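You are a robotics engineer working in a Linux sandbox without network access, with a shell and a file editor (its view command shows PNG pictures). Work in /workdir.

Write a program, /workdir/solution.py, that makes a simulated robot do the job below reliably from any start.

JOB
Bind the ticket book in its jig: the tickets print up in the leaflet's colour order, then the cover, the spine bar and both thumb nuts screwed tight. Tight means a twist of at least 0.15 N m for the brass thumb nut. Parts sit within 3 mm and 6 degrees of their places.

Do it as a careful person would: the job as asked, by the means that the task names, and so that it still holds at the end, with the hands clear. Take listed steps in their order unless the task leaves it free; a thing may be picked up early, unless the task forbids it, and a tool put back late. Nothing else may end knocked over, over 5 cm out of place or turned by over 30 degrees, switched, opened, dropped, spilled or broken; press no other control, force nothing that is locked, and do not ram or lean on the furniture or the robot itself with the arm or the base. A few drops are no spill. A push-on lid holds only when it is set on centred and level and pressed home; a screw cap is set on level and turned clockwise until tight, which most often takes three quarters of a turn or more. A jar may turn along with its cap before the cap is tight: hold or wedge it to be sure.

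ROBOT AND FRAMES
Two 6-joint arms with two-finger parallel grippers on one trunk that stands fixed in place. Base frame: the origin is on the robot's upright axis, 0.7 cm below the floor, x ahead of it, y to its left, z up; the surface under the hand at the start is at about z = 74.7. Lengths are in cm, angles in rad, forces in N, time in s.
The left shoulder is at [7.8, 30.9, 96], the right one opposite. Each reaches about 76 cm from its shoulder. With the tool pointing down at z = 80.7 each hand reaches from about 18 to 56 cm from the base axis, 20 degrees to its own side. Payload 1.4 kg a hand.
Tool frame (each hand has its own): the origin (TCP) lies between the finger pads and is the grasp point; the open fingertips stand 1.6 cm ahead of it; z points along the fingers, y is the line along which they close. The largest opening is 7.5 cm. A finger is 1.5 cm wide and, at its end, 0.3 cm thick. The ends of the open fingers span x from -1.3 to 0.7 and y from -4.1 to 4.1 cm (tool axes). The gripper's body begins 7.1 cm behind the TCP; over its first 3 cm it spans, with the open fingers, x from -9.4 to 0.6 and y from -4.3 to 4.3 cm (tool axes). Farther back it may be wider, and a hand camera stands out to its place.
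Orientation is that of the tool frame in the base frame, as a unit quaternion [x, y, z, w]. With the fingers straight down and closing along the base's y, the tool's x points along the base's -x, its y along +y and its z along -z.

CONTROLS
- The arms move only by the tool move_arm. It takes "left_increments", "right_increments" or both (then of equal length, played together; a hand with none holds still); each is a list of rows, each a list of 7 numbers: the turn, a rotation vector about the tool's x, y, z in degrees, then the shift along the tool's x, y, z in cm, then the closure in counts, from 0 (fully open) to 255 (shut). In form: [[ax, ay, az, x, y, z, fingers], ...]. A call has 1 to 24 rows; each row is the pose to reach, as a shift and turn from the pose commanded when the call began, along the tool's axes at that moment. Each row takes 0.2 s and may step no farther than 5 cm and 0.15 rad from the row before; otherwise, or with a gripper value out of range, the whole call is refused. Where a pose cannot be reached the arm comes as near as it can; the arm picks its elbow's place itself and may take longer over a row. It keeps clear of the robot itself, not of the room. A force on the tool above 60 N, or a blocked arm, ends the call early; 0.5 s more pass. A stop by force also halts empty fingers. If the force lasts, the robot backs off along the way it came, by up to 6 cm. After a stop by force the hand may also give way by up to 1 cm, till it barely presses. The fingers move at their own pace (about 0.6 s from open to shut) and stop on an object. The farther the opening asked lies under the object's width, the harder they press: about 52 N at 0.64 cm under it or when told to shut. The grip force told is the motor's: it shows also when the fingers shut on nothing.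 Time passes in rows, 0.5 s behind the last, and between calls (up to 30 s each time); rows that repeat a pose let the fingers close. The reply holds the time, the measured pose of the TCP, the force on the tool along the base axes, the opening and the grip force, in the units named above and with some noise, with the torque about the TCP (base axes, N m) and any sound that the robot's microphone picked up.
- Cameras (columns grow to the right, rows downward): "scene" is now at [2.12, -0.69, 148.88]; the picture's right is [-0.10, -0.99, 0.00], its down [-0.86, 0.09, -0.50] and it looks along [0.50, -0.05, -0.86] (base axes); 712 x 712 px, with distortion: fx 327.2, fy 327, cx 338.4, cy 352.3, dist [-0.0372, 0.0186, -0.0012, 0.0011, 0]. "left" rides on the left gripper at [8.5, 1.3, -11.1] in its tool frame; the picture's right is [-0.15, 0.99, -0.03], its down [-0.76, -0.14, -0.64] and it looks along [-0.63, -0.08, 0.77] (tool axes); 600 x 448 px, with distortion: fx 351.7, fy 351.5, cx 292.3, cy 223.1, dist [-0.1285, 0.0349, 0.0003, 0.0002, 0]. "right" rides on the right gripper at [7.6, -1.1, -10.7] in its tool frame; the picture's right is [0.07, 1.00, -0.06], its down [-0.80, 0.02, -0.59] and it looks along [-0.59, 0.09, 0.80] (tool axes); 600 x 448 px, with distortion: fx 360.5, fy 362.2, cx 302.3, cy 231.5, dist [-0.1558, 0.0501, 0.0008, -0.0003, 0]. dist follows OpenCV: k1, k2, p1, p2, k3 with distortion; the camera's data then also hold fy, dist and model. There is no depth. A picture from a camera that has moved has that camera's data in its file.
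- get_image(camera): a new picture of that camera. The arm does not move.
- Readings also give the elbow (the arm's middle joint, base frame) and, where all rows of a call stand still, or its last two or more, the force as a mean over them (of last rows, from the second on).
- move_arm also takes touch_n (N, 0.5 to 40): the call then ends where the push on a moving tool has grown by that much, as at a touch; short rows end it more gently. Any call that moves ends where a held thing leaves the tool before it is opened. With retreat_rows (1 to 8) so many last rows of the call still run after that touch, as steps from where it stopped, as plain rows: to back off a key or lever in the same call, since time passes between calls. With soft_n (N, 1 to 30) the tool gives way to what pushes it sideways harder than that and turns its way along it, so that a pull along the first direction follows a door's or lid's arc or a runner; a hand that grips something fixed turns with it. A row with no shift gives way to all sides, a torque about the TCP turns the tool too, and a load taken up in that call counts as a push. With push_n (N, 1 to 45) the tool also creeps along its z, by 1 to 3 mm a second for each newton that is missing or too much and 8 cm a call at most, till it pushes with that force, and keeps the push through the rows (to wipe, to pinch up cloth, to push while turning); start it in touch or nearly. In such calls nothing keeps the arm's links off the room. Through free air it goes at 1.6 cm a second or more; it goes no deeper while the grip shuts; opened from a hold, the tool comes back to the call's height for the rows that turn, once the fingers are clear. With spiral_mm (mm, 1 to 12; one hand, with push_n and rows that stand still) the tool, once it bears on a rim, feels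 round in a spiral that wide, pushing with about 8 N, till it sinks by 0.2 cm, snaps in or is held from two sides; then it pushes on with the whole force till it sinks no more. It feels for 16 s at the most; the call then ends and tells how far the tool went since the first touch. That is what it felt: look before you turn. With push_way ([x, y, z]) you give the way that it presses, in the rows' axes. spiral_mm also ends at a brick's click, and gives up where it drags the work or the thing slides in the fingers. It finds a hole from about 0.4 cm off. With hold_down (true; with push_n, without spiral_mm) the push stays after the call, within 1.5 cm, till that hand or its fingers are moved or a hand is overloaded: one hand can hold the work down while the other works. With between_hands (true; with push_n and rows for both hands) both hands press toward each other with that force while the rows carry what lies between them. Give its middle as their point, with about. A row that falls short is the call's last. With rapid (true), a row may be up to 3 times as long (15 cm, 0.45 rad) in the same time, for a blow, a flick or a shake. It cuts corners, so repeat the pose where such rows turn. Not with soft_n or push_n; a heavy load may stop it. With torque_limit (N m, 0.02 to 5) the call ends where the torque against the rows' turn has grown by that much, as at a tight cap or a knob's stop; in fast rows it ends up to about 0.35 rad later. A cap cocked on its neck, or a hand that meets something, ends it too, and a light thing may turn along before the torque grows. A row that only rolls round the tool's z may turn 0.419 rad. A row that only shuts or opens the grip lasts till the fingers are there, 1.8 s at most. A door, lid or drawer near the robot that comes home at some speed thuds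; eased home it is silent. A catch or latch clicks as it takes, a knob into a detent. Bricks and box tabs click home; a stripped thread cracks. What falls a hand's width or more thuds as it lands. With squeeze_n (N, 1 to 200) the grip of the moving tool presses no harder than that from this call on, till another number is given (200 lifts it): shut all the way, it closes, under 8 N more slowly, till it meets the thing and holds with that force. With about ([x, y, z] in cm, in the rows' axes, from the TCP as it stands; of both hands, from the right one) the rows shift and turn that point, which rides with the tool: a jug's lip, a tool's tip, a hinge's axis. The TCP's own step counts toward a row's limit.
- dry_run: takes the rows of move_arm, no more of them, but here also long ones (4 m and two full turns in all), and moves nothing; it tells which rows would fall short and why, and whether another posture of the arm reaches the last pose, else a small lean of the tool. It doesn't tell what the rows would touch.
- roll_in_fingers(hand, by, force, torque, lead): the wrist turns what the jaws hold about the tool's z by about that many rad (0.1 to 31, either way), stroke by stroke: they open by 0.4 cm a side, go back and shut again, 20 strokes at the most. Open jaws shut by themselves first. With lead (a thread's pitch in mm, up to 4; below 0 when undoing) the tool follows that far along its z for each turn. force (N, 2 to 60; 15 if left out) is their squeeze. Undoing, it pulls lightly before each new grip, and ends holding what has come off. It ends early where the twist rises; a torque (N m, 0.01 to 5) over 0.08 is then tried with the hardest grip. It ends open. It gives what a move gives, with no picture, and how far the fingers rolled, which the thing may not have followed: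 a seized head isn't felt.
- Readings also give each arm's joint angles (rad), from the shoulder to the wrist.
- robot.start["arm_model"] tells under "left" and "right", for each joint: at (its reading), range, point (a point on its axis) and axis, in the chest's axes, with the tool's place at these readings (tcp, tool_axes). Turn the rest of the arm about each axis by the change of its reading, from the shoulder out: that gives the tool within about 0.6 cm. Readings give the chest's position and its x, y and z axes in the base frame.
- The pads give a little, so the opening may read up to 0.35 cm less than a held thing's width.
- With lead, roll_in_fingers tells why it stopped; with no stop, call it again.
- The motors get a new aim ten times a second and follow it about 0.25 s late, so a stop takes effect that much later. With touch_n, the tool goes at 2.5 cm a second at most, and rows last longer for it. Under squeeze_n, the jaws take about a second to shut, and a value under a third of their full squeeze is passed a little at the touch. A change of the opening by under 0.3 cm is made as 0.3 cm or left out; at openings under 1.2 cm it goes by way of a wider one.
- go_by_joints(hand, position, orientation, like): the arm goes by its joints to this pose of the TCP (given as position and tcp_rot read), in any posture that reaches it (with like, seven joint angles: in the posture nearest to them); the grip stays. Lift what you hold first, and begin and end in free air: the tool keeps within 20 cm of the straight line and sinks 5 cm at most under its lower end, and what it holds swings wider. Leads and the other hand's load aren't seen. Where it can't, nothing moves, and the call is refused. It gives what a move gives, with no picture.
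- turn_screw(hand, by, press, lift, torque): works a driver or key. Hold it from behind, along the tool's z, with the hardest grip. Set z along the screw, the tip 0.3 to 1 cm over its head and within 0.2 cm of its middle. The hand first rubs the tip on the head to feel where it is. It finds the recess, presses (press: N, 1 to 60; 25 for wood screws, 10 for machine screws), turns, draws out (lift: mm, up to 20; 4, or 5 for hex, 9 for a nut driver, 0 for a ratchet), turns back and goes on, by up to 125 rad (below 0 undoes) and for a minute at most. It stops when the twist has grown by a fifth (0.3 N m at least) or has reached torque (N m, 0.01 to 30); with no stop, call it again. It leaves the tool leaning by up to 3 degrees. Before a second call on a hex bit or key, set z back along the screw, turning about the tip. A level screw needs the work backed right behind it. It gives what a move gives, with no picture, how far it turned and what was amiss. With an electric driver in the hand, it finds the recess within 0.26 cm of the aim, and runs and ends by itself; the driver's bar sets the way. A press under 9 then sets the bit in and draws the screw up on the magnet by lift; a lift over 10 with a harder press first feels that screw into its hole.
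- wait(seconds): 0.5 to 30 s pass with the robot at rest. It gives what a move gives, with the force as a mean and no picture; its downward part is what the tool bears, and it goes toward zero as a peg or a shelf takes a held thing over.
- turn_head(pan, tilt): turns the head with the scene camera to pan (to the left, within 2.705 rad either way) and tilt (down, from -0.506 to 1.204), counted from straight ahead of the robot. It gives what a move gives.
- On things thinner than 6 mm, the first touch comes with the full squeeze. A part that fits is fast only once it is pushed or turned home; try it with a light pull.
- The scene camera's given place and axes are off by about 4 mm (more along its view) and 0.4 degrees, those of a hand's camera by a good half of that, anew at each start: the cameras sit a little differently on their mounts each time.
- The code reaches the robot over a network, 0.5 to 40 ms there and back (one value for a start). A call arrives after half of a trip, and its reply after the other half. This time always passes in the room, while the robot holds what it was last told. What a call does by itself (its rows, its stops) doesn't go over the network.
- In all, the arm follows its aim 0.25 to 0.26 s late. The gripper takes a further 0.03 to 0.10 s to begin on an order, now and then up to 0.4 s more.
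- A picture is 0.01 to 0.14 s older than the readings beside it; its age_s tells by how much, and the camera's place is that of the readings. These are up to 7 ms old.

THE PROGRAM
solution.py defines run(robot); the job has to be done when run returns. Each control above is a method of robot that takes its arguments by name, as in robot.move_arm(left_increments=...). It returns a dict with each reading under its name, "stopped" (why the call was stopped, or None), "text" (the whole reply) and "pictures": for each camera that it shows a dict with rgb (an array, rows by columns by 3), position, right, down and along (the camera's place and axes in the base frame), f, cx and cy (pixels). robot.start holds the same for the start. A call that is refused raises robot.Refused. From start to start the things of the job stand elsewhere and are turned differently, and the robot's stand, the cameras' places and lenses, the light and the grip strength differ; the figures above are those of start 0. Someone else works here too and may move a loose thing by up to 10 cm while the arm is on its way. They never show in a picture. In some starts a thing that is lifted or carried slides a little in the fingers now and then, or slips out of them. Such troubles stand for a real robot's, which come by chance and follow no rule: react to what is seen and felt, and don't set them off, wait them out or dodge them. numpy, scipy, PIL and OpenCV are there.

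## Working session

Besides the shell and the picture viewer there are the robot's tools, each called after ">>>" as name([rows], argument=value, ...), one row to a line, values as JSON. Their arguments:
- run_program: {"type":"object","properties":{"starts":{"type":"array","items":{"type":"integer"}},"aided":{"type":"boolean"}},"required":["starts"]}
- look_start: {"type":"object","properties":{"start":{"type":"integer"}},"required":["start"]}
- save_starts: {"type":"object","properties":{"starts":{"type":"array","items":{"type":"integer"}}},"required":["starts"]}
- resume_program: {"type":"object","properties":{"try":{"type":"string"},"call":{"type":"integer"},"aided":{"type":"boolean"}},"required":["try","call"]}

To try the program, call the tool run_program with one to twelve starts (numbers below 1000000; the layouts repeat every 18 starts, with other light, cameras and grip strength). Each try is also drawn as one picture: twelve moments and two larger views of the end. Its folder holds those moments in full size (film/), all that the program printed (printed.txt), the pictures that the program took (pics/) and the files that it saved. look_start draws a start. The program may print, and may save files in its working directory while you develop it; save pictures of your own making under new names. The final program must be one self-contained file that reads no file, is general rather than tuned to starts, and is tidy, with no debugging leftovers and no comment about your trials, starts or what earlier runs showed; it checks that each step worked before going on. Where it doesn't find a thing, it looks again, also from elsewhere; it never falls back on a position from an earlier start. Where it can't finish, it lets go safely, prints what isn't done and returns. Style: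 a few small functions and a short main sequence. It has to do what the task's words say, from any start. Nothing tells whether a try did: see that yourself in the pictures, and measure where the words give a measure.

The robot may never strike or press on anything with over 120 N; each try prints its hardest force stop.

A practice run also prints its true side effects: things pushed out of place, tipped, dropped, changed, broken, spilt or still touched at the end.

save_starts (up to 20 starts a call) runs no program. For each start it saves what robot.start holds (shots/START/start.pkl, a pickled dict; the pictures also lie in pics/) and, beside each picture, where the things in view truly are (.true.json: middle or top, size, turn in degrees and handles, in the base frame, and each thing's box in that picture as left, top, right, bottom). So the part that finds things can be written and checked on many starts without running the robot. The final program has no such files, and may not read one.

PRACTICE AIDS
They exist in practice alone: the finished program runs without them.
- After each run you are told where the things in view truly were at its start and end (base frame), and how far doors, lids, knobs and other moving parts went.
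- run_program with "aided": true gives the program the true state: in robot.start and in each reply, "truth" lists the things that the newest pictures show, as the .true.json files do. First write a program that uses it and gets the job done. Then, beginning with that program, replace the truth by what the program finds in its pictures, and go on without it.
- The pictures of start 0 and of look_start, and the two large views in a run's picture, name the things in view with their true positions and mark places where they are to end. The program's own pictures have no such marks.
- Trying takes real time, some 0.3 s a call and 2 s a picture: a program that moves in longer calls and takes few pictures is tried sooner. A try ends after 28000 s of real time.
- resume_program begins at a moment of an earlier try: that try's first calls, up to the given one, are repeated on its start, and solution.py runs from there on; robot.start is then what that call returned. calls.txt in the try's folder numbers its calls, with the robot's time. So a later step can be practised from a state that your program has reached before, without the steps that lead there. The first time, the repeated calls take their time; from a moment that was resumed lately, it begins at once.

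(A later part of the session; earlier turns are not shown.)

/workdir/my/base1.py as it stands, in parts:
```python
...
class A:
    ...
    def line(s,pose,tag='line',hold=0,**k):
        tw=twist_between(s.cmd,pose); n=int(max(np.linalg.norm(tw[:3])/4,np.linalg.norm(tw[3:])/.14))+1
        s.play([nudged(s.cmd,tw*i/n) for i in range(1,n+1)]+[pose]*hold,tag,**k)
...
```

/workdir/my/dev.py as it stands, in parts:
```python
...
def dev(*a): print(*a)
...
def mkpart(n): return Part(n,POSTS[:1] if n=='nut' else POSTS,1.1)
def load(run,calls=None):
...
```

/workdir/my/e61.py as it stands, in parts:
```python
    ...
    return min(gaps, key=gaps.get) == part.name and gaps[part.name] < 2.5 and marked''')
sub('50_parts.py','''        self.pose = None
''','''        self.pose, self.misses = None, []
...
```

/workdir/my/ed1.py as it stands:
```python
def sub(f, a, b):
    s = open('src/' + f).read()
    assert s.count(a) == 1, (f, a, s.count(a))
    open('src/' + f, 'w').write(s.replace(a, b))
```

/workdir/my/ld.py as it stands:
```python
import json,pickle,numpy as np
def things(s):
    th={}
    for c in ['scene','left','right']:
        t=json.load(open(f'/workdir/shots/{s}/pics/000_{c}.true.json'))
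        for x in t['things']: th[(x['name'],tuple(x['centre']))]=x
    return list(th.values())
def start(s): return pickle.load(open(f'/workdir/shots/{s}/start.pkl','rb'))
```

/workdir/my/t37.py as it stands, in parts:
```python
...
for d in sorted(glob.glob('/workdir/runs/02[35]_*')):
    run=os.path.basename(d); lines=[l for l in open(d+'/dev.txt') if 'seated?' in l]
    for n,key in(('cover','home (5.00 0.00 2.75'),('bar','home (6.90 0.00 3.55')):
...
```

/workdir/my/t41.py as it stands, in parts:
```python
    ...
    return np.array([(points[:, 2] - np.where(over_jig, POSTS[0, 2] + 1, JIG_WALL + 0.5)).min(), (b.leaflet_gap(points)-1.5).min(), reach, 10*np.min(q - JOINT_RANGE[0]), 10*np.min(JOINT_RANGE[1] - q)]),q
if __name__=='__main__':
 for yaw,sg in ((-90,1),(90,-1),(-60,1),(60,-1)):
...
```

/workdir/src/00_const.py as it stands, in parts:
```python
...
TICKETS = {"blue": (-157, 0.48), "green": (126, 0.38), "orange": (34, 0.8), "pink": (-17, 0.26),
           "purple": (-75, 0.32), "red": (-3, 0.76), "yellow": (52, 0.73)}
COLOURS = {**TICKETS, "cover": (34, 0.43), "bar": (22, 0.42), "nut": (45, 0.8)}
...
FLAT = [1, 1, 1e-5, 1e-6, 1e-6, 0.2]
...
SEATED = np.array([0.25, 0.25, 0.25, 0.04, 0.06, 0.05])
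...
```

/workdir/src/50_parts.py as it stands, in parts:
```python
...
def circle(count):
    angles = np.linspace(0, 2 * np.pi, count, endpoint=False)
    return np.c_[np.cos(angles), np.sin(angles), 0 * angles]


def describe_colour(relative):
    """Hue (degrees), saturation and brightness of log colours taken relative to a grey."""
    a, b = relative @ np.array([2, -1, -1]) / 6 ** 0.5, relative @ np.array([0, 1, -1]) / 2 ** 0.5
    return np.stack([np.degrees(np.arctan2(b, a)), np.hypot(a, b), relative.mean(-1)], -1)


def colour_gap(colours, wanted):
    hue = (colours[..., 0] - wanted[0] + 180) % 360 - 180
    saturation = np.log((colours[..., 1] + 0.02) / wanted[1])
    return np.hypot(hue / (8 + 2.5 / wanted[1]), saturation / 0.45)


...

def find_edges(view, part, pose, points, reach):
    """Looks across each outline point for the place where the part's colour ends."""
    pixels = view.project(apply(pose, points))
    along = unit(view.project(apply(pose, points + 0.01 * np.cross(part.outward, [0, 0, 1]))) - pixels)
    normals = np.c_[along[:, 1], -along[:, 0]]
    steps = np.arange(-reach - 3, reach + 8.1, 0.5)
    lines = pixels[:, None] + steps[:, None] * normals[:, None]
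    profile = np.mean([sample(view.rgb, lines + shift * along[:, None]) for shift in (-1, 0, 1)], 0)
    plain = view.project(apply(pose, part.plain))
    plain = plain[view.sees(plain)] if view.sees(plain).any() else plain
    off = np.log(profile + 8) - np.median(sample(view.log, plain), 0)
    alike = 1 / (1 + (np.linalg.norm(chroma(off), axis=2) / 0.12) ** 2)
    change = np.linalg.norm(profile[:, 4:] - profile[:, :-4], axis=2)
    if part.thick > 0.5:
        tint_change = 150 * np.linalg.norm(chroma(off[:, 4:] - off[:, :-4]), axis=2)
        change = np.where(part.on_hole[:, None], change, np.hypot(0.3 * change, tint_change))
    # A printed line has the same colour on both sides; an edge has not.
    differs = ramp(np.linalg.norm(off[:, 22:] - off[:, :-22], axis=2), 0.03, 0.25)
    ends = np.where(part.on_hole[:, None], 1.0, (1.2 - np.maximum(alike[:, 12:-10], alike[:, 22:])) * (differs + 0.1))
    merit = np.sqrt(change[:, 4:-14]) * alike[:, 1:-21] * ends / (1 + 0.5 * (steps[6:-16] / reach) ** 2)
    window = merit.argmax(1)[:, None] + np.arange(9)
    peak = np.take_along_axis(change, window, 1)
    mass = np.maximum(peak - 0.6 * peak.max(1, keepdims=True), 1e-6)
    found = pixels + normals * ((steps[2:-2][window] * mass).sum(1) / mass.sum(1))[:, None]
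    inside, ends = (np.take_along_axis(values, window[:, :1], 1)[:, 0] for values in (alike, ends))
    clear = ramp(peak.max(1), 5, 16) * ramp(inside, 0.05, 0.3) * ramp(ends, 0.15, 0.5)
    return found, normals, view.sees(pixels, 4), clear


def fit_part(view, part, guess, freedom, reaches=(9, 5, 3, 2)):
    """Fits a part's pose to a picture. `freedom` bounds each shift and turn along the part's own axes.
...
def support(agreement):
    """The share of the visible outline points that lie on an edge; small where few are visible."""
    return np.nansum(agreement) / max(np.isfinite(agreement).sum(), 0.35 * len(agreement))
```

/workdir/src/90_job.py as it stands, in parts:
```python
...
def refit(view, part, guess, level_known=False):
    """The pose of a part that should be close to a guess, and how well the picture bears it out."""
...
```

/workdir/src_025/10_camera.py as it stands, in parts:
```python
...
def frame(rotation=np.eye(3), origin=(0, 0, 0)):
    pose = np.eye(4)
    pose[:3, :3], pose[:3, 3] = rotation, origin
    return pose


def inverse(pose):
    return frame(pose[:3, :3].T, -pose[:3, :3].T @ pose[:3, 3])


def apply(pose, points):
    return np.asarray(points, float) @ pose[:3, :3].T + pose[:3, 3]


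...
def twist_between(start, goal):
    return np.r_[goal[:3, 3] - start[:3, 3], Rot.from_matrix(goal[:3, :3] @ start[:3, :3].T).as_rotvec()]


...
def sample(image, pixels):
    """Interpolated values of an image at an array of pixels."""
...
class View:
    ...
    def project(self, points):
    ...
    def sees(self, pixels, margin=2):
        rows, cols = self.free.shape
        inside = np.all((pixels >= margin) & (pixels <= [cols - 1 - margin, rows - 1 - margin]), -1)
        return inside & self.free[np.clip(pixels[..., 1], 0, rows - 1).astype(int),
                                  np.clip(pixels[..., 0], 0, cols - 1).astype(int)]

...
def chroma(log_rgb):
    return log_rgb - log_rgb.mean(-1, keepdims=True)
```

View /workdir/my/m.png

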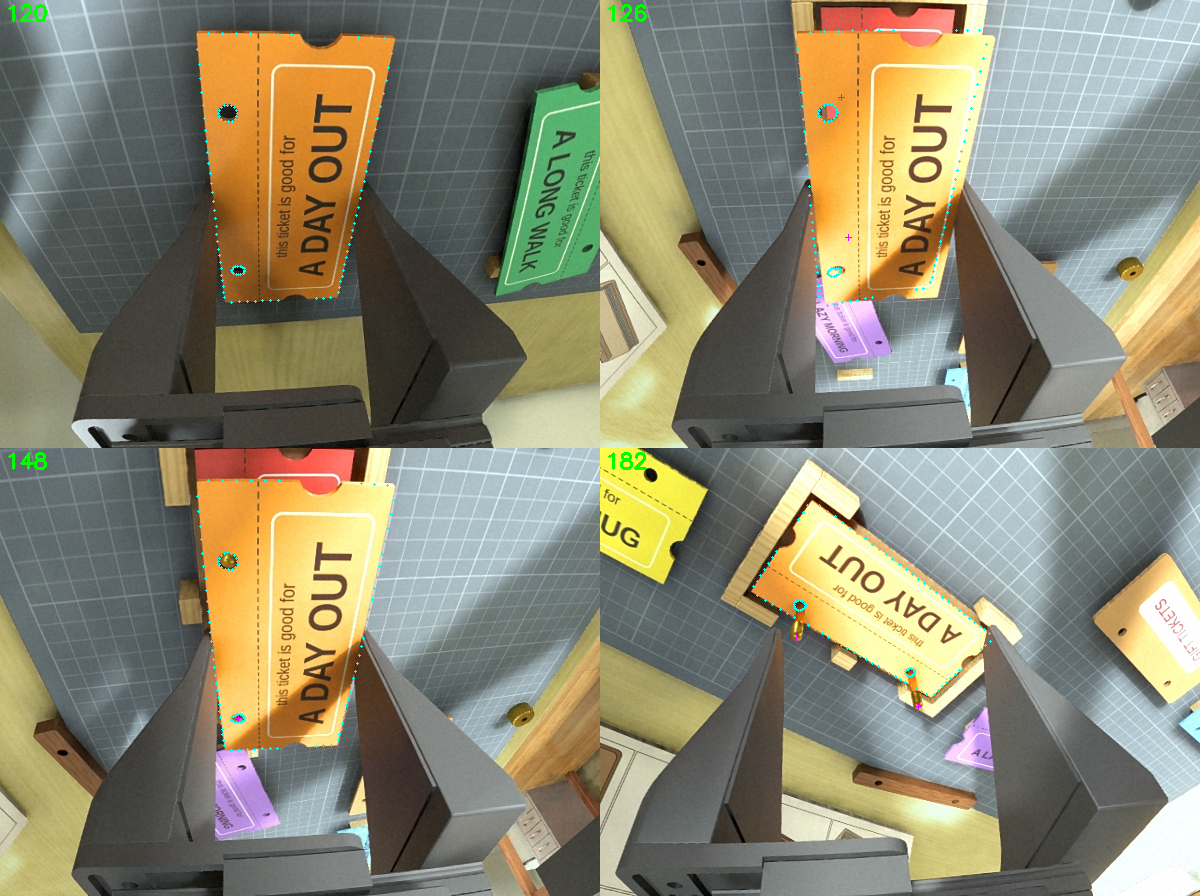

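View /workdir/runs/029_start17/film.png

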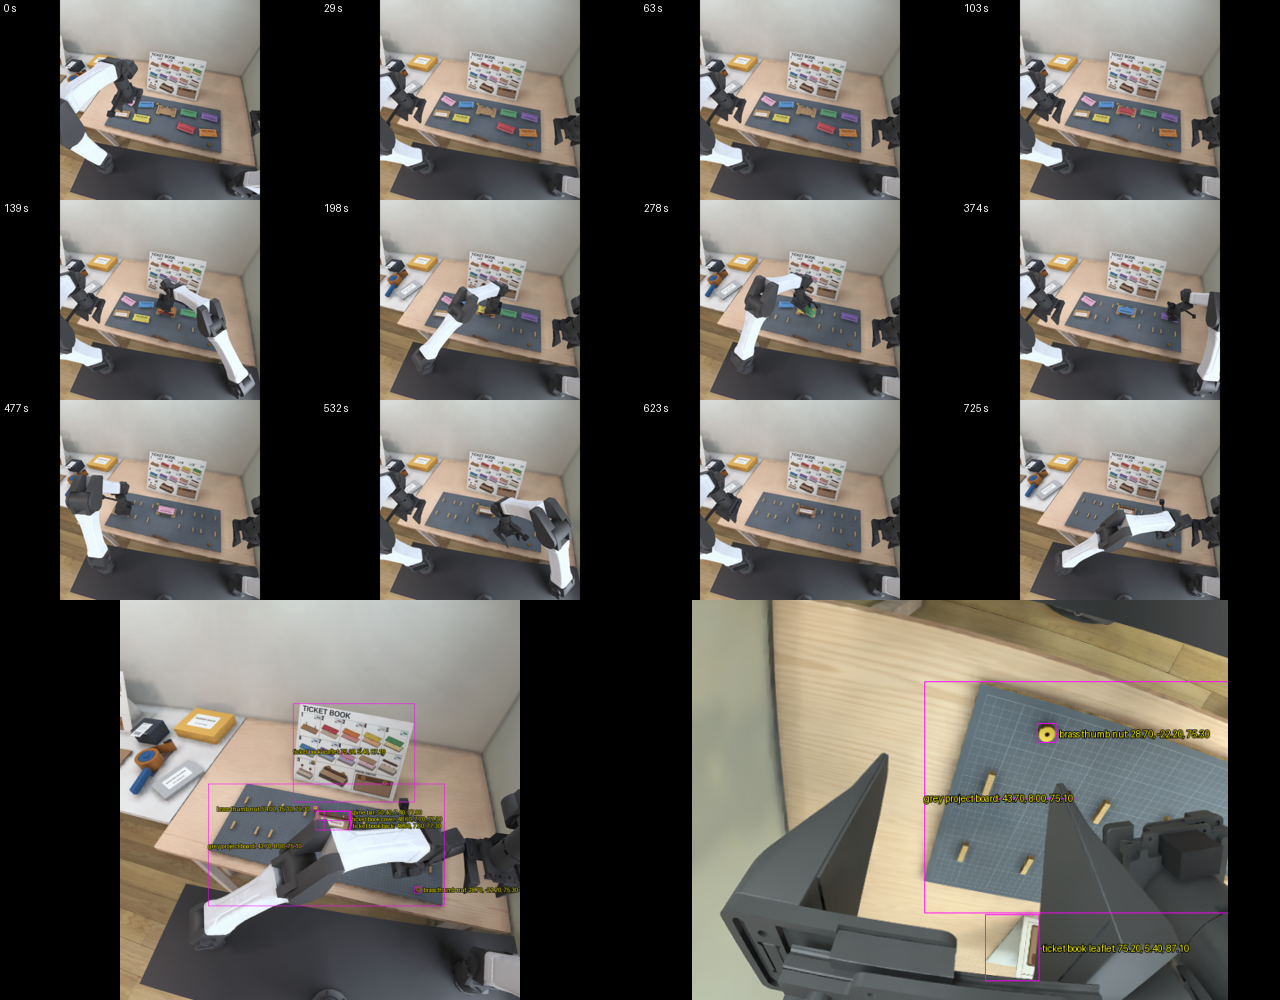

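```bash
cd /workdir; sed -n 48,121p src/10_camera.py; cat my/dev.py; ls my | tr '\n' ' '; ls runs | tr '\n' ' '
```

```text
def unit(vectors):
    return vectors / np.maximum(np.linalg.norm(vectors, axis=-1, keepdims=True), 1e-9)


def ramp(values, low, high):
    return np.clip((values - low) / (high - low), 0, 1)


def blur(image, sigma):
    return cv2.GaussianBlur(image, (0, 0), sigma)


def sample(image, pixels):
    """Interpolated values of an image at an array of pixels."""
    x = np.clip(pixels[..., 0], 0, image.shape[1] - 1.001)
    y = np.clip(pixels[..., 1], 0, image.shape[0] - 1.001)
    col, row = x.astype(int), y.astype(int)
    a, b = (x - col, y - row) if image.ndim == 2 else ((x - col)[..., None], (y - row)[..., None])
    return ((image[row, col] * (1 - a) + image[row, col + 1] * a) * (1 - b)
            + (image[row + 1, col] * (1 - a) + image[row + 1, col + 1] * a) * b)


class View:
    """A picture with its lens; `read` is the camera's pose as told, `pose` the one to project with."""

    def __init__(self, picture):
        self.rgb = np.ascontiguousarray(picture["rgb"])
        self.log = np.log(self.rgb.astype(np.float32) + 8)
        self.shade = self.log + 0.12 * ramp(self.rgb.astype(np.float32), 246, 254)  # a full channel is brighter still
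        self.lens = np.array([[picture["f"], 0, picture["cx"]],
                              [0, picture.get("fy", picture["f"]), picture["cy"]], [0, 0, 1.0]])
        self.dist = np.array(picture.get("dist", np.zeros(5)), float)
        axes = np.array([picture["right"], picture["down"], picture["along"]], float).T
        self.read = frame(Rot.from_matrix(axes).as_matrix(), picture["position"])
        self.pose = self.read
        self.free = np.ones(self.rgb.shape[:2], bool)

    def project(self, points):
        local = apply(inverse(self.pose), points)
        x, y = np.moveaxis(np.clip(local[..., :2] / np.maximum(local[..., 2:], 1e-3), -3, 3), -1, 0)
        k1, k2, p1, p2, k3 = self.dist
        r = np.minimum(x * x + y * y, 3.0)
        bent = np.stack([x * k + 2 * p1 * x * y + p2 * (r + 2 * x * x),
                         y * k + p1 * (r + 2 * y * y) + 2 * p2 * x * y], -1)
        return bent * self.lens.diagonal()[:2] + self.lens[:2, 2]

    def rays(self, pixels):
        """Unit rays through pixels, in the camera's own axes."""
        flat = cv2.undistortPointsIter(np.asarray(pixels, float).reshape(-1, 1, 2), self.lens, self.dist,
                                       None, None, (cv2.TERM_CRITERIA_COUNT, 12, 0))[:, 0]
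        return unit(np.c_[flat, np.ones(len(flat))])

    def on_level(self, pixels, height):
        rays = self.rays(pixels) @ self.pose[:3, :3].T
        return self.pose[:3, 3] + rays * (height - self.pose[2, 3]) / np.minimum(rays[:, 2:], -1e-3)

    def sees(self, pixels, margin=2):
        rows, cols = self.free.shape
        inside = np.all((pixels >= margin) & (pixels <= [cols - 1 - margin, rows - 1 - margin]), -1)
        return inside & self.free[np.clip(pixels[..., 1], 0, rows - 1).astype(int),
                                  np.clip(pixels[..., 0], 0, cols - 1).astype(int)]

    def from_above(self, image, centre, reach, step, height):
        """An image redrawn as a map of a level plane; also its points and which of them are seen."""
        axes = [c + np.arange(-round(r / step), round(r / step) + 1) * step for c, r in zip(centre, reach)]
        xs, ys = np.meshgrid(*axes, indexing="ij")
        points = np.stack([xs, ys, np.full_like(xs, height)], -1)
        pixels = self.project(points)
        return cv2.remap(image, pixels.astype(np.float32), None, cv2.INTER_LINEAR), points, self.sees(pixels)


def chroma(log_rgb):
    return log_rgb - log_rgb.mean(-1, keepdims=True)
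import sys,os,pickle,time,glob; sys.path.insert(0,'/workdir/my')
from ld import *; from plot import *
DEV={}
def dev(*a): print(*a)
for f in sorted(glob.glob('/workdir/src/*.py')): exec(open(f).read())
np.set_printoptions(precision=2,suppress=True,linewidth=200)
def all_things(s):
    th={}
    for k in map(int,os.listdir('/workdir/shots')):
        if k%18==s%18:
            for x in things(k): th.setdefault((x['name'],round(x['centre'][1]/4) if 'nut' in x['name'] else 0),x)
    return list(th.values())
def true_board(s):
    b=[x for x in all_things(s) if 'project' in x['name']]
    if not b: return None
    b=b[0]; sc=b['size'][0]/80
    return Board(*b['centre'][:2],b['foot_top_z'][0]+sc,b['yaw']+90,sc)
SH=sorted(map(int,os.listdir('/workdir/shots')))
def short(x):
    n=x['name'].split(); return n[0] if 'gift' in n else n[-1]
def mkpart(n): return Part(n,POSTS[:1] if n=='nut' else POSTS,1.1)
def load(run,calls=None):
    L=pickle.load(open(f'/workdir/runs/{run}/log.pkl','rb'))['views']; out=[]
    pics={}
    for f in glob.glob(f'/workdir/runs/{run}/pics/*[0-9]_[lr]*t.json'):
        pics[tuple(np.round(json.load(open(f))['position'],2))]=f[:-4]+'png'
    for r in L:
        f=pics.get(tuple(np.round(r['pic']['position'],2)))
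        if f is None or (calls and r['call'] not in calls): continue
        v=View(dict(r['pic'],rgb=cv2.imread(f)[...,::-1])); a=Arm.__new__(Arm); a.mount=r['mount']; a.opening=r['opening']; a.hide_gripper(v); v.pose=r['pose']; v.board_colour=r['colour']; v.r=r; v.file=f; out.append(v)
    return out
def dev_pose(p): return f"({p[0,3]:.2f} {p[1,3]:.2f} {p[2,3]:.2f} yaw {yaw_of(p):.1f} tilt {tilt_of(p):.1f})"
def deg(tw): return np.r_[tw[:3], np.degrees(tw[3:])]
def dev_mark(*a): pass
a.png all0.png all1.png all2.png b.png base0.py base1.py brief.py const0.py crop.py dev.py devlib.py devtail.py e1.py e2.py e3.py e4.py e5.py e6.py e60.py e61.py e62.py e63.py ed1.py exp.sh final.sh kin.py last.sh ld.py m.png mont.py plot.py see.py src_before_ctx5 sum.sh t1.py t10.py t11.py t12.py t13.py t14.py t15.py t16.py t17.py t18.py t19.py t2.py t20.py t21.py t22.py t23.py t3.py t30.py t31.py t32.py t33.py t34.py t35.py t36.py t37.py t4.py t40.py t41.py t5.py t6.py t7.py t8.py t9.py track.py tru.py v008.pkl x1.py 003_start0 004_start0 005_start0 006_start0 007_start0 007_start2 008_start0 008_start2 008_start7 009_start0 010_start0 011_start3 012_start0 013_start0 014_start0 015_start0 016_start0 017_start0 018_start0 019_start0 020_start0 021_start0 022_start0 023_start1 023_start11 023_start2 023_start3 023_start4 023_start5 023_start6 023_start7 023_start8 023_start9 024_start3 025_start1 025_start10 025_start11 025_start12 025_start13 025_start14 025_start15 025_start18 025_start2 025_start3 025_start5 025_start8 026_start11 027_start11 028_start11 029_start1 029_start13 029_start16 029_start17 029_start2 029_start21 029_start22 029_start24 029_start25 029_start27 029_start29 029_start8 
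```

```bash
cd /workdir/my; cat > t42.py <<'EOF'
from dev import *
from multiprocessing import Pool
def one(d):
    run=os.path.basename(d); out=[]
    if not os.path.exists(d+'/log.pkl'): return out
    lines=open(d+'/dev.txt').read().split('\n')
    # spans from a good grip to the first seated check
    spans=[]; a=None
    for l in lines:
        if not l.startswith('['): continue
        c=int(l[1:l.index(']')])
        if '] plan' in l: p=c; a=None
        if 'gripped' in l and float(l.split()[2])>1: a=p
        if 'TROUBLE' in l: a=None
        if a and 'seated?' in l: spans.append((a,c+6*('TROUBLE' not in l)))
        if 'STEP' in l or 'sighted' in l: a=None
    for v in load(run):
        c=v.r['call']
        if not any(a<=c<=b for a,b in spans) or not v.r['marks']: continue
        n,P=v.r['marks'][-1]
        if n=='nut': continue
        p=mkpart(n); px=v.project(apply(P,p.plain)); px=px[v.sees(px)]
        if len(px)<4: continue
        _,ag=fit_part(v,p,P,FLAT,(2,))
        out.append((run,c,n,np.median(sample(v.rgb.astype(float),px),0),np.median(sample(v.shade,px),0),v.board_colour,support(ag)))
    return out
if __name__=='__main__':
    R=sum(Pool(2).map(one,sorted(glob.glob('/workdir/runs/02[359]_*'))),[])
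    pickle.dump(R,open('col.pkl','wb')); print(len(R))
EOF
time python3 t42.py; cat > t43.py <<'EOF'
from dev import *
R=pickle.load(open('col.pkl','rb'))
for n in list(TICKETS)+['cover','bar']:
    for lo,hi in ((0,150),(150,220),(220,245),(245,256)):
        S=[r for r in R if r[2]==n and lo<=r[3].max()<hi]
        if not S: continue
        C=np.array([describe_colour(r[4]-r[5]) for r in S]); G=np.array([[colour_gap(c,COLOURS[k]) for k in [n]+[k for k in TICKETS if k!=n]] for c in C])
        h=(C[:,0]-COLOURS[n][0]+180)%360-180
        print(n,lo,len(S),'dh',np.percentile(h,[0,2,50,98,100]).round(),'sat',np.percentile(C[:,1],[0,2,50,98,100]),'gap',G[:,0].max().round(2),'margin',(G[:,1:].min(1)-G[:,0]).min().round(2),'sup',np.percentile([r[6] for r in S],[0,5,50]))
EOF
python3 t43.py
```

```text
Still running in the background as job /tmp/bash_jobs.1000/cc2d40d6bf71 (pid 7408).
```

```bash
ps aux | grep t42 | head; cat /tmp/bash_jobs.1000/cc2d40d6bf71/stderr | tail -5; free -g
```

```text
agent     7646  0.0  0.0   4320  2680 ?        S    22:13   0:00 grep t42
               total        used        free      shared  buff/cache   available
Mem:               3           2           1           0           0           1
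Swap:              0           0           0
```

```bash
kill -- -$(cat /tmp/bash_jobs.1000/cc2d40d6bf71/pid); cd /workdir/my; python3 - <<'EOF'
s=open('dev.py').read()
s=s.replace("def load(run,calls=None):\n","def load(run,calls=None): return list(iload(run,calls))\ndef iload(run,calls=None):\n").replace("v.file=f; out.append(v)\n    return out","v.file=f; yield v")
open('dev.py','w').write(s)
s=open('t42.py').read()
s=s.replace("for v in load(run):","for v in iload(run,{c for a,b in spans for c in range(a,b+1)}|{-1}):")
open('t42.py','w').write(s)
EOF
time timeout 550 python3 t42.py; cat > t43.py <<'EOF'
from dev import *
R=pickle.load(open('col.pkl','rb'))
for n in list(TICKETS)+['cover','bar']:
    for lo,hi in ((0,150),(150,220),(220,245),(245,256)):
        S=[r for r in R if r[2]==n and lo<=r[3].max()<hi]
        if not S: continue
        C=np.array([describe_colour(r[4]-r[5]) for r in S]); G=np.array([[colour_gap(c,COLOURS[k]) for k in [n]+[k for k in TICKETS if k!=n]] for c in C])
        h=(C[:,0]-COLOURS[n][0]+180)%360-180
        print(n,lo,len(S),'dh',np.percentile(h,[0,2,50,98,100]).round(),'sat',np.percentile(C[:,1],[0,2,50,98,100]),'gap',G[:,0].max().round(2),'margin',(G[:,1:].min(1)-G[:,0]).min().round(2),'sup',np.percentile([r[6] for r in S],[0,5,50]))
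EOF
python3 t43.py
```

```text
4324
blue 0 140 dh [-6. -5.  0.  8.  8.] sat [0.36 0.37 0.48 0.61 0.62] gap 0.88 margin 3.93 sup [0.77 0.86 0.97]
blue 150 269 dh [-9. -4. -1.  6. 10.] sat [0.28 0.37 0.47 0.61 0.63] gap 1.29 margin 3.27 sup [0.8  0.87 1.  ]
blue 220 44 dh [-8. -5. -1.  6.  8.] sat [0.31 0.36 0.47 0.58 0.62] gap 1.03 margin 3.63 sup [0.85 0.89 1.  ]
blue 245 8 dh [-1. -1.  1.  4.  4.] sat [0.55 0.55 0.59 0.62 0.62] gap 0.64 margin 4.54 sup [0.91 0.91 0.95]
green 0 319 dh [-15.  -9.  -2.   7.  12.] sat [0.29 0.33 0.38 0.47 0.49] gap 1.02 margin 4.11 sup [0.74 0.84 0.96]
green 150 145 dh [-15.  -8.   0.  14.  14.] sat [0.32 0.33 0.38 0.45 0.48] gap 1.08 margin 3.8 sup [0.78 0.86 0.99]
green 220 3 dh [13. 13. 13. 14. 14.] sat [0.41 0.41 0.42 0.42 0.43] gap 1.01 margin 3.76 sup [0.91 0.91 0.92]
green 245 6 dh [ 5.  5. 11. 13. 13.] sat [0.43 0.43 0.48 0.5  0.5 ] gap 1.02 margin 3.92 sup [0.83 0.84 0.89]
orange 0 87 dh [-8. -8. -3.  5.  5.] sat [0.65 0.71 0.88 1.11 1.12] gap 0.89 margin 0.66 sup [0.59 0.66 0.9 ]
orange 150 309 dh [-9. -7. -1.  6.  7.] sat [0.41 0.67 0.85 1.21 1.29] gap 1.63 margin 0.32 sup [0.5  0.82 0.98]
orange 220 52 dh [-12. -10.   4.   8.   8.] sat [0.42 0.44 0.85 1.22 1.23] gap 1.63 margin 0.22 sup [0.43 0.52 0.98]
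orange 245 48 dh [-14. -11.   4.  10.  11.] sat [0.37 0.39 0.77 1.04 1.08] gap 1.75 margin -0.37 sup [0.47 0.48 0.83]
pink 0 56 dh [-17. -16.   6.  13.  14.] sat [0.26 0.26 0.34 0.38 0.38] gap 1.06 margin 0.52 sup [0.85 0.87 0.96]
pink 150 310 dh [-19. -10.   3.  16.  17.] sat [0.21 0.24 0.3  0.42 0.45] gap 1.65 margin -0.55 sup [0.81 0.87 0.99]
pink 220 60 dh [-9. -7. -2. 15. 16.] sat [0.12 0.17 0.27 0.35 0.38] gap 1.32 margin 0.27 sup [0.86 0.9  1.  ]
pink 245 16 dh [-11.  -9.   2.  18.  22.] sat [0.07 0.08 0.2  0.36 0.36] gap 2.3 margin 1.09 sup [0.82 0.83 0.94]
purple 0 177 dh [-20. -11.   3.  15.  19.] sat [0.25 0.27 0.31 0.38 0.4 ] gap 1.31 margin 1.08 sup [0.75 0.85 0.97]
purple 150 209 dh [-15. -13.   1.  15.  26.] sat [0.27 0.28 0.32 0.4  0.41] gap 1.67 margin 0.19 sup [0.74 0.86 0.99]
purple 220 20 dh [-9. -9. -1.  9. 11.] sat [0.27 0.27 0.3  0.35 0.36] gap 0.73 margin 1.95 sup [0.79 0.82 0.92]
purple 245 27 dh [-8. -8. -4. 14. 15.] sat [0.25 0.26 0.38 0.41 0.41] gap 1.0 margin 1.44 sup [0.79 0.82 0.89]
red 0 154 dh [-5. -5.  4. 10. 11.] sat [0.69 0.72 0.81 0.92 1.02] gap 1.03 margin 1.33 sup [0.77 0.81 0.94]
red 150 364 dh [-8. -6.  1. 12. 15.] sat [0.5  0.64 0.76 0.97 0.99] gap 1.37 margin 0.57 sup [0.71 0.85 0.97]
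red 220 13 dh [-5. -5. -3. 12. 13.] sat [0.52 0.53 0.77 0.9  0.9 ] gap 1.19 margin 0.82 sup [0.89 0.92 1.  ]
red 245 8 dh [-5. -5. -3. -1. -1.] sat [0.58 0.58 0.77 0.93 0.94] gap 0.71 margin 1.21 sup [0.94 0.94 1.  ]
yellow 0 61 dh [-3. -3. -1.  2.  5.] sat [0.66 0.68 0.9  0.98 0.99] gap 0.73 margin 0.82 sup [0.79 0.86 0.96]
yellow 150 353 dh [-5. -4. -1.  5.  5.] sat [0.59 0.64 0.77 0.99 1.01] gap 0.8 margin 0.78 sup [0.64 0.86 0.99]
yellow 220 43 dh [-3. -3. -0.  5.  5.] sat [0.48 0.52 0.71 1.   1.  ] gap 0.86 margin 0.86 sup [0.41 0.66 0.97]
yellow 245 35 dh [-4. -4.  1. 15. 16.] sat [0.39 0.42 0.57 0.95 1.  ] gap 1.57 margin 0.53 sup [0.41 0.47 1.  ]
cover 0 334 dh [-6. -5. -2.  3.  5.] sat [0.31 0.32 0.48 0.55 0.58] gap 0.78 margin -0.09 sup [0.66 0.81 0.93]
cover 150 149 dh [-6. -3.  0.  4.  4.] sat [0.37 0.38 0.49 0.62 0.63] gap 0.95 margin -0.41 sup [0.73 0.78 0.99]
cover 220 2 dh [-0. -0.  2.  4.  4.] sat [0.39 0.39 0.49 0.59 0.6 ] gap 0.84 margin -0.17 sup [0.86 0.87 0.93]
bar 0 499 dh [-13.  -9.   3.  10.  14.] sat [0.23 0.28 0.49 0.67 0.7 ] gap 1.51 margin -1.03 sup [0.44 0.58 0.93]
bar 150 4 dh [-6. -5. 10. 11. 11.] sat [0.13 0.14 0.51 0.72 0.72] gap 2.36 margin -1.29 sup [0.7  0.74 1.  ]
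real	0m56.066s
user	1m24.835s
sys	0m6.746s
```

```bash
cd /workdir/my; cat > t44.py <<'EOF'
from dev import *
R=pickle.load(open('col.pkl','rb'))
seen=set()
img=np.full((700,1200,3),255,np.uint8)
col=dict(blue=(255,120,0),green=(0,160,0),orange=(0,140,255),pink=(200,150,255),purple=(200,0,160),red=(0,0,220),yellow=(0,210,210),cover=(90,120,150),bar=(0,0,0))
for r in R:
    n=r[2]; c=describe_colour(r[4]-r[5])
    if n not in ('cover','bar'): cv2.circle(img,(int((c[0]+110)*6),int(690-c[1]*500)),4 if r[3].max()>235 else 1,col[n],1)
    if n not in TICKETS: continue
    g={k:colour_gap(c,COLOURS[k]) for k in TICKETS}; o=min((k for k in g if k!=n),key=g.get)
    if (g[o]-g[n]<0.45 or g[n]>1.7) and (r[0],n,round(g[o]-g[n],0)) not in seen:
        seen.add((r[0],n,round(g[o]-g[n],0))); print(r[0],r[1],n,o,round(g[n],2),round(g[o],2),r[3].round(),(np.exp(r[5])-8).round(),c)
for h in range(-100,90,20): cv2.putText(img,str(h),((h+110)*6-10,695),0,.4,(0,0,0)); cv2.line(img,((h+110)*6,0),((h+110)*6,680),(220,220,220))
for s in (.2,.4,.6,.8,1,1.2): cv2.putText(img,str(s),(0,int(690-s*500)),0,.4,(0,0,0)); cv2.line(img,(30,int(690-s*500)),(1200,int(690-s*500)),(220,220,220))
cv2.imwrite('m.png',img)
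EOF
python3 t44.py; grep -n "board_colour" ../src/*.py | cut -c1-190; grep -n "def board_pixels" -A16 ../src/20_grid.py
```

```text
025_start13 134 orange yellow 0.92 1.18 [238. 164.  58.] [108. 119. 119.] [41.91  1.02  0.13]
025_start13 518 pink red 2.3 4.67 [254. 253. 253.] [86. 94. 93.] [-9.2   0.07  1.08]
025_start14 332 purple pink 1.67 1.86 [141. 104. 170.] [100. 115. 133.] [-48.56   0.31   0.15]
025_start14 371 pink red 1.18 1.45 [234. 158. 175.] [105. 117. 124.] [-4.41  0.38  0.46]
025_start14 397 pink red 1.65 1.1 [186. 119. 126.] [ 98. 112. 120.] [0.46 0.45 0.24]
025_start15 379 pink red 1.17 1.62 [207. 148. 160.] [ 89. 100. 107.] [-1.51  0.35  0.51]
025_start8 130 orange pink 1.75 2.51 [255. 179. 143.] [117. 102. 103.] [23.4   0.39  0.57]
029_start13 139 orange yellow 0.64 0.97 [245. 187.  86.] [101. 112. 112.] [41.16  0.78  0.36]
029_start24 106 orange yellow 1.23 1.59 [191. 110.  33.] [76. 82. 93.] [40.95  1.27  0.08]
029_start29 114 orange yellow 1.12 1.55 [207. 121.  37.] [ 99. 106. 113.] [40.37  1.21 -0.05]
029_start29 499 pink red 1.24 1.51 [202. 133. 137.] [112. 119. 121.] [-1.52  0.37  0.26]
../src/20_grid.py:93:    view.bare, view.board_colour = board_pixels(view)
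../src/55_find.py:4:    relative = blur(view.log, 0.7) - view.board_colour
../src/55_find.py:12:    colours = describe_colour(blur(view.shade, 0.8) - view.board_colour)
../src/55_find.py:59:        colours.append(describe_colour(shade - view.board_colour))
../src/60_arm.py:222:    colourful = [np.minimum(np.linalg.norm(chroma(blur(v.log, 1.0) - v.board_colour), axis=2), 0.4)
../src/70_bench.py:28:        self.overview.bare, self.overview.board_colour = board_pixels(self.overview)
5:def board_pixels(view):
6-    """Which pixels show the bare board, and the board's colour."""
7-    rows, cols = view.free.shape
8-    coarse = np.stack(np.meshgrid(np.arange(4, cols, 8), np.arange(4, rows, 8)), -1).reshape(-1, 2)
9-    spots = view.on_level(coarse, 0)
10-    coarse = coarse[np.all(abs(spots[:, :2]) < BOARD / 2, 1) & view.sees(coarse)]
11-    if len(coarse) < 100:
12-        return np.zeros((rows, cols), bool), np.zeros(3)
13-    smooth = blur(view.log, 2.0)
14-    colours = smooth[coarse[:, 1], coarse[:, 0]]
15-    tints = chroma(colours)
16-    near = np.linalg.norm(tints[::5, None] - tints, axis=2) < 0.06
17-    colour = np.median(colours[near[near.sum(1).argmax()]], 0)
18-    bare = (np.linalg.norm(chroma(smooth - colour), axis=2) < 0.14) & view.free
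19-    return cv2.erode(bare.astype(np.uint8), np.ones((5, 5))) > 0, colour
20-
21-
```

View /workdir/my/m.png

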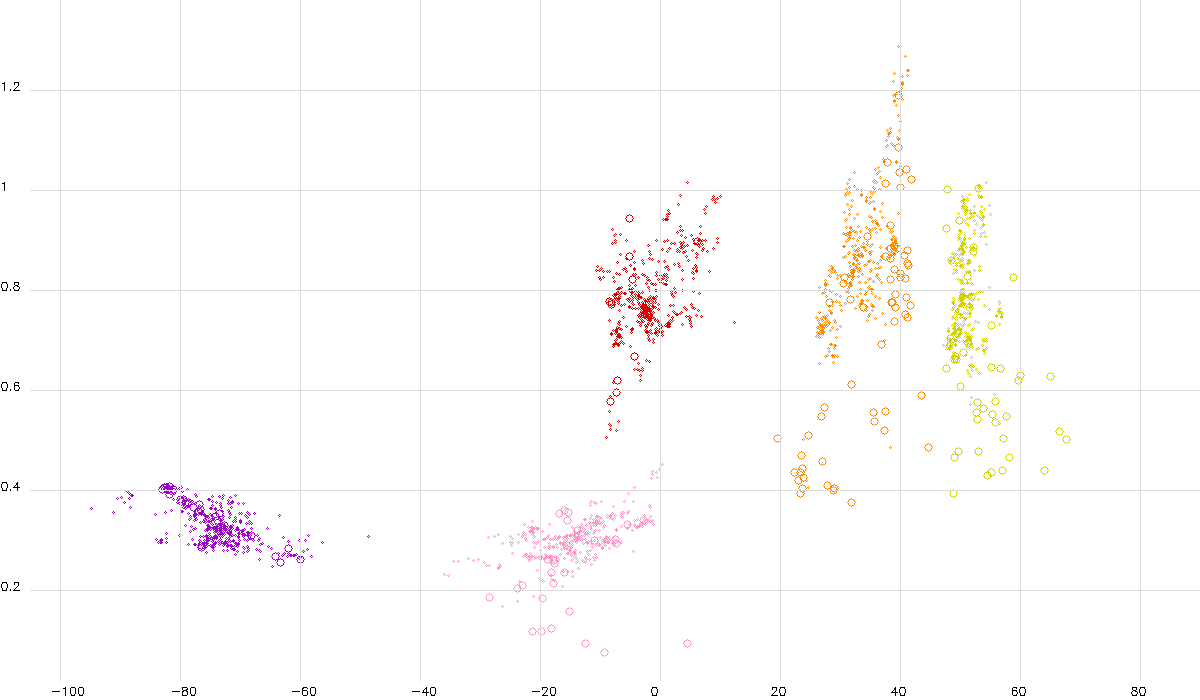

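```bash
cd /workdir/my; cat > t45.py <<'EOF'
# builds a test set of (run, call, name, guess, kind) for held and seated cards
from dev import *
R=pickle.load(open('col.pkl','rb')); sup={(r[0],r[1]):r[6] for r in R}
out=[]
for d in sorted(glob.glob('/workdir/runs/02[359]_*')):
    run=os.path.basename(d)
    if not os.path.exists(d+'/log.pkl'): continue
    V={v['call']:v for v in pickle.load(open(d+'/log.pkl','rb'))['views']}
    g=None; lowered=False
    for l in open(d+'/dev.txt'):
        if not l.startswith('['): continue
        c=int(l[1:l.index(']')])
        if 'gripped' in l: g=c+1
        if 'TROUBLE' in l or 'STEP' in l: g=None; lowered=False
        if 'LANDED' in l and g in V and V[g]['marks']:
            n,P=V[g]['marks'][-1]; H=inverse(V[g]['tool'])@P
            if n!='nut':
                cs=[k for k in V if g<k<c and (run,k) in sup]
                out+=[(run,k,n,V[k]['tool']@H,'held') for k in sorted(cs,key=lambda k:sup[run,k])[:2]]
        if 'lowered' in l: lowered=True
        if 'seated?' in l and lowered and c in V:
            n,P=V[c]['marks'][0]; h=l.split('home (')[1].split()
            out.append((run,c,n,frame(origin=list(map(float,h[:3]))),'seat'))
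pickle.dump(out,open('fitset.pkl','wb')); print(len(out))
EOF
python3 t45.py; cat > t46.py <<'EOF'
from dev import *
from multiprocessing import Pool
S=pickle.load(open('fitset.pkl','rb'))
def one(run):
    cv2.setNumThreads(1)
    T={s[1]:s for s in S if s[0]==run}; out=[]
    for v in iload(run,set(T)):
        _,c,n,G,k=T[v.r['call']]; p=mkpart(n)
        sc,P=refit(v,p,G); out.append((run,c,n,k,sc,abs(apply(P,p.holes)-apply(G,p.holes)).max(),np.degrees(np.linalg.norm(twist_between(G,P)[3:])),np.all(abs(twist_between(G,P))<SEATED)))
    return out
if __name__=='__main__':
    R=sum(Pool(2).map(one,sorted({s[0] for s in S})),[]); pickle.dump(R,open(sys.argv[1]+'.pkl','wb'))
    for k in ('held','seat'):
        for n in list(TICKETS)+['cover','bar']:
            A=np.array([r[4:] for r in R if r[2]==n and r[3]==k],float)
            print(k,n,len(A),'score',np.percentile(A[:,0],[0,5,25,50]),'hole',np.percentile(A[:,1],[50,90,100]),'turn',np.percentile(A[:,2],[50,90,100]),'off',int((1-A[:,3]).sum()))
EOF
time OMP_NUM_THREADS=1 timeout 570 python3 t46.py fit_old
```

```text
872
held blue 64 score [0.86 0.87 0.91 0.97] hole [0.04 0.11 0.42] turn [0.26 0.76 1.86] off 3
held green 64 score [0.82 0.85 0.89 0.92] hole [0.05 0.1  0.57] turn [0.26 0.89 1.83] off 2
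held orange 66 score [0.37 0.5  0.88 0.93] hole [0.05 0.16 0.74] turn [ 0.32  1.12 11.29] off 4
held pink 64 score [0.84 0.89 0.93 0.95] hole [0.05 0.08 0.14] turn [0.22 0.53 1.23] off 0
held purple 62 score [0.81 0.85 0.88 0.92] hole [0.05 0.1  0.64] turn [0.28 0.63 1.6 ] off 4
held red 68 score [0.75 0.82 0.86 0.9 ] hole [0.06 0.09 0.39] turn [0.42 0.8  1.93] off 2
held yellow 64 score [0.44 0.67 0.9  0.93] hole [0.06 0.09 0.47] turn [0.26 0.72 8.78] off 2
held cover 64 score [0.75 0.8  0.86 0.9 ] hole [0.05 0.1  0.39] turn [0.27 0.78 2.17] off 1
held bar 60 score [0.59 0.69 0.79 0.83] hole [0.01 0.05 0.11] turn [0.09 0.19 0.76] off 0
seat blue 32 score [0.8  0.84 0.88 0.89] hole [0.1  0.13 0.18] turn [0.39 0.78 1.28] off 0
seat green 33 score [0.79 0.79 0.85 0.88] hole [0.12 0.18 0.39] turn [0.46 1.32 2.3 ] off 1
seat orange 38 score [0.48 0.6  0.85 0.89] hole [0.1  0.32 0.44] turn [0.51 3.16 4.84] off 5
seat pink 32 score [0.87 0.87 0.91 0.92] hole [0.09 0.13 0.16] turn [0.39 0.61 1.08] off 0
seat purple 31 score [0.75 0.76 0.88 0.9 ] hole [0.09 0.13 0.14] turn [0.48 1.01 1.25] off 0
seat red 34 score [0.82 0.85 0.89 0.89] hole [0.08 0.14 0.15] turn [0.26 0.48 1.16] off 0
seat yellow 32 score [0.54 0.85 0.88 0.9 ] hole [0.09 0.13 0.19] turn [0.47 1.56 2.93] off 0
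seat cover 32 score [0.68 0.73 0.78 0.81] hole [0.09 0.13 0.15] turn [0.37 1.17 1.57] off 0
seat bar 32 score [0.55 0.56 0.61 0.73] hole [0.1  0.19 0.27] turn [0.05 0.24 0.68] off 2
real	0m50.014s
user	1m28.332s
sys	0m2.469s
```

```bash
cd /workdir; cat > my/e64.py <<'EOF'
from ed1 import sub
P='50_parts.py'
sub(P,'''def find_edges(''','''def same_surface(colours, own):
    """How like a part's own colour these are (all as logs); a sheen on it, or the lack of one, is allowed for."""
    gaps = [np.linalg.norm(chroma(colours - own), axis=-1)]
    for sheen in (-0.15, 0.2, 0.4):
        off = colours - np.log(np.maximum(np.exp(own) * (1 - sheen) + 263 * sheen, 8))
        gaps.append(np.hypot(np.linalg.norm(chroma(off), axis=-1), 0.6 * off.mean(-1)))
    return 1 / (1 + (np.min(gaps[:4 if own.max() > np.log(200) else 1], 0) / 0.12) ** 2)


def find_edges(''')
sub(P,'''    off = np.log(profile + 8) - np.median(sample(view.log, plain), 0)
    alike = 1 / (1 + (np.linalg.norm(chroma(off), axis=2) / 0.12) ** 2)
''','''    off = np.log(profile + 8)
    alike = same_surface(off, np.median(sample(view.log, plain), 0))
''')
EOF
PYTHONPATH=my python3 my/e64.py; cd my; OMP_NUM_THREADS=1 timeout 570 python3 t46.py fit_new; cat > t47.py <<'EOF'
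import pickle,sys
A,B=(pickle.load(open(f+'.pkl','rb')) for f in sys.argv[1:3])
for a,b in zip(A,B):
    if min(a[4],b[4])<0.6 or max(a[6],b[6])>2.5 or (a[3]=='seat' and not (a[7] and b[7])): print(*a[:4],*('%.2f'%x for x in a[4:]),'->',*('%.2f'%x for x in b[4:]))
EOF
python3 t47.py fit_old fit_new
```

```text
held blue 64 score [0.86 0.87 0.91 0.96] hole [0.04 0.11 0.42] turn [0.26 0.76 1.84] off 3
held green 64 score [0.82 0.85 0.89 0.92] hole [0.05 0.1  0.57] turn [0.26 0.89 1.83] off 2
held orange 66 score [0.62 0.82 0.91 0.93] hole [0.05 0.16 0.74] turn [0.28 1.1  2.51] off 3
held pink 64 score [0.84 0.89 0.93 0.95] hole [0.05 0.08 0.14] turn [0.22 0.53 1.23] off 0
held purple 62 score [0.81 0.85 0.88 0.92] hole [0.05 0.1  0.64] turn [0.28 0.63 1.6 ] off 4
held red 68 score [0.75 0.82 0.86 0.9 ] hole [0.06 0.09 0.39] turn [0.42 0.8  1.93] off 2
held yellow 64 score [0.78 0.84 0.91 0.94] hole [0.06 0.09 0.47] turn [0.25 0.67 5.86] off 1
held cover 64 score [0.75 0.8  0.86 0.9 ] hole [0.05 0.1  0.39] turn [0.28 0.78 2.17] off 1
held bar 60 score [0.59 0.69 0.79 0.83] hole [0.01 0.05 0.11] turn [0.09 0.19 0.76] off 0
seat blue 32 score [0.8  0.84 0.87 0.9 ] hole [0.1  0.13 0.18] turn [0.39 0.78 1.28] off 0
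seat green 33 score [0.79 0.79 0.85 0.88] hole [0.12 0.18 0.39] turn [0.46 1.32 2.3 ] off 1
seat orange 38 score [0.59 0.69 0.86 0.9 ] hole [0.09 0.14 0.28] turn [0.42 3.15 5.09] off 3
seat pink 32 score [0.87 0.87 0.91 0.92] hole [0.09 0.13 0.16] turn [0.39 0.6  1.08] off 0
seat purple 31 score [0.75 0.77 0.88 0.9 ] hole [0.09 0.13 0.14] turn [0.48 1.09 2.09] off 0
seat red 34 score [0.82 0.85 0.88 0.89] hole [0.08 0.14 0.15] turn [0.26 0.48 1.16] off 0
seat yellow 32 score [0.55 0.82 0.89 0.91] hole [0.09 0.14 0.23] turn [0.52 1.97 3.83] off 1
seat cover 32 score [0.68 0.73 0.78 0.81] hole [0.09 0.13 0.15] turn [0.37 1.17 1.57] off 0
seat bar 32 score [0.55 0.56 0.61 0.73] hole [0.1  0.19 0.27] turn [0.05 0.24 0.68] off 2
023_start11 139 yellow seat 0.86 0.09 2.93 1.00 -> 0.91 0.11 0.68 1.00
023_start11 510 bar seat 0.59 0.10 0.02 1.00 -> 0.59 0.10 0.02 1.00
023_start5 113 orange seat 0.86 0.11 3.10 1.00 -> 0.86 0.11 3.10 1.00
023_start6 963 bar seat 0.70 0.27 0.05 0.00 -> 0.70 0.27 0.05 0.00
023_start7 516 bar seat 0.56 0.04 0.22 1.00 -> 0.56 0.04 0.22 1.00
023_start8 96 orange seat 0.90 0.13 2.87 1.00 -> 0.91 0.14 2.99 1.00
023_start9 437 bar held 0.59 0.07 0.06 1.00 -> 0.59 0.07 0.06 1.00
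025_start11 149 orange seat 0.83 0.24 1.74 1.00 -> 0.85 0.08 3.00 1.00
025_start11 191 yellow seat 0.87 0.19 1.13 1.00 -> 0.85 0.23 3.29 1.00
025_start13 157 orange held 0.38 0.12 0.71 1.00 -> 0.94 0.44 2.43 0.00
025_start13 161 orange held 0.37 0.15 6.59 0.00 -> 0.92 0.45 2.48 0.00
025_start13 170 orange seat 0.54 0.40 3.64 0.00 -> 0.75 0.12 3.74 0.00
025_start13 197 yellow held 0.47 0.11 8.78 0.00 -> 0.83 0.07 0.24 1.00
025_start13 202 yellow held 0.44 0.07 0.68 1.00 -> 0.78 0.06 0.28 1.00
025_start13 221 yellow seat 0.54 0.16 2.74 1.00 -> 0.55 0.04 2.02 1.00
025_start14 516 bar seat 0.55 0.09 0.22 1.00 -> 0.55 0.09 0.22 1.00
025_start18 483 bar seat 0.58 0.09 0.05 1.00 -> 0.58 0.09 0.05 1.00
025_start8 151 orange seat 0.86 0.12 3.30 1.00 -> 0.87 0.12 3.28 1.00
029_start13 126 orange held 0.47 0.20 9.87 0.00 -> 0.94 0.05 0.10 1.00
029_start13 129 orange held 0.53 0.26 11.29 0.00 -> 0.92 0.04 0.20 1.00
029_start13 177 orange seat 0.48 0.44 4.84 0.00 -> 0.70 0.13 5.09 0.00
029_start13 182 orange seat 0.61 0.14 1.25 1.00 -> 0.59 0.11 1.72 1.00
029_start17 507 bar seat 0.55 0.10 0.05 1.00 -> 0.55 0.10 0.05 1.00
029_start2 475 bar seat 0.87 0.26 0.03 0.00 -> 0.87 0.26 0.03 0.00
029_start22 185 orange held 0.62 0.74 2.51 0.00 -> 0.62 0.74 2.51 0.00
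029_start22 291 yellow held 0.93 0.47 5.86 0.00 -> 0.93 0.47 5.86 0.00
029_start24 190 yellow seat 0.90 0.09 0.27 1.00 -> 0.79 0.14 3.83 0.00
029_start25 343 green seat 0.79 0.39 1.30 0.00 -> 0.79 0.39 1.30 0.00
029_start25 610 bar held 0.59 0.02 0.16 1.00 -> 0.59 0.02 0.16 1.00
029_start27 169 orange seat 0.90 0.10 2.56 1.00 -> 0.92 0.04 0.38 1.00
029_start27 707 bar seat 0.59 0.09 0.05 1.00 -> 0.59 0.09 0.05 1.00
029_start29 114 orange held 0.50 0.03 0.21 1.00 -> 1.00 0.06 0.23 1.00
029_start29 117 orange held 0.51 0.04 0.30 1.00 -> 0.93 0.04 0.39 1.00
029_start8 140 orange seat 0.86 0.14 3.98 0.00 -> 0.86 0.14 3.94 0.00
029_start8 144 orange seat 0.85 0.41 1.74 0.00 -> 0.92 0.15 0.48 1.00
029_start8 159 orange seat 0.85 0.42 1.69 0.00 -> 0.92 0.15 0.50 1.00
```

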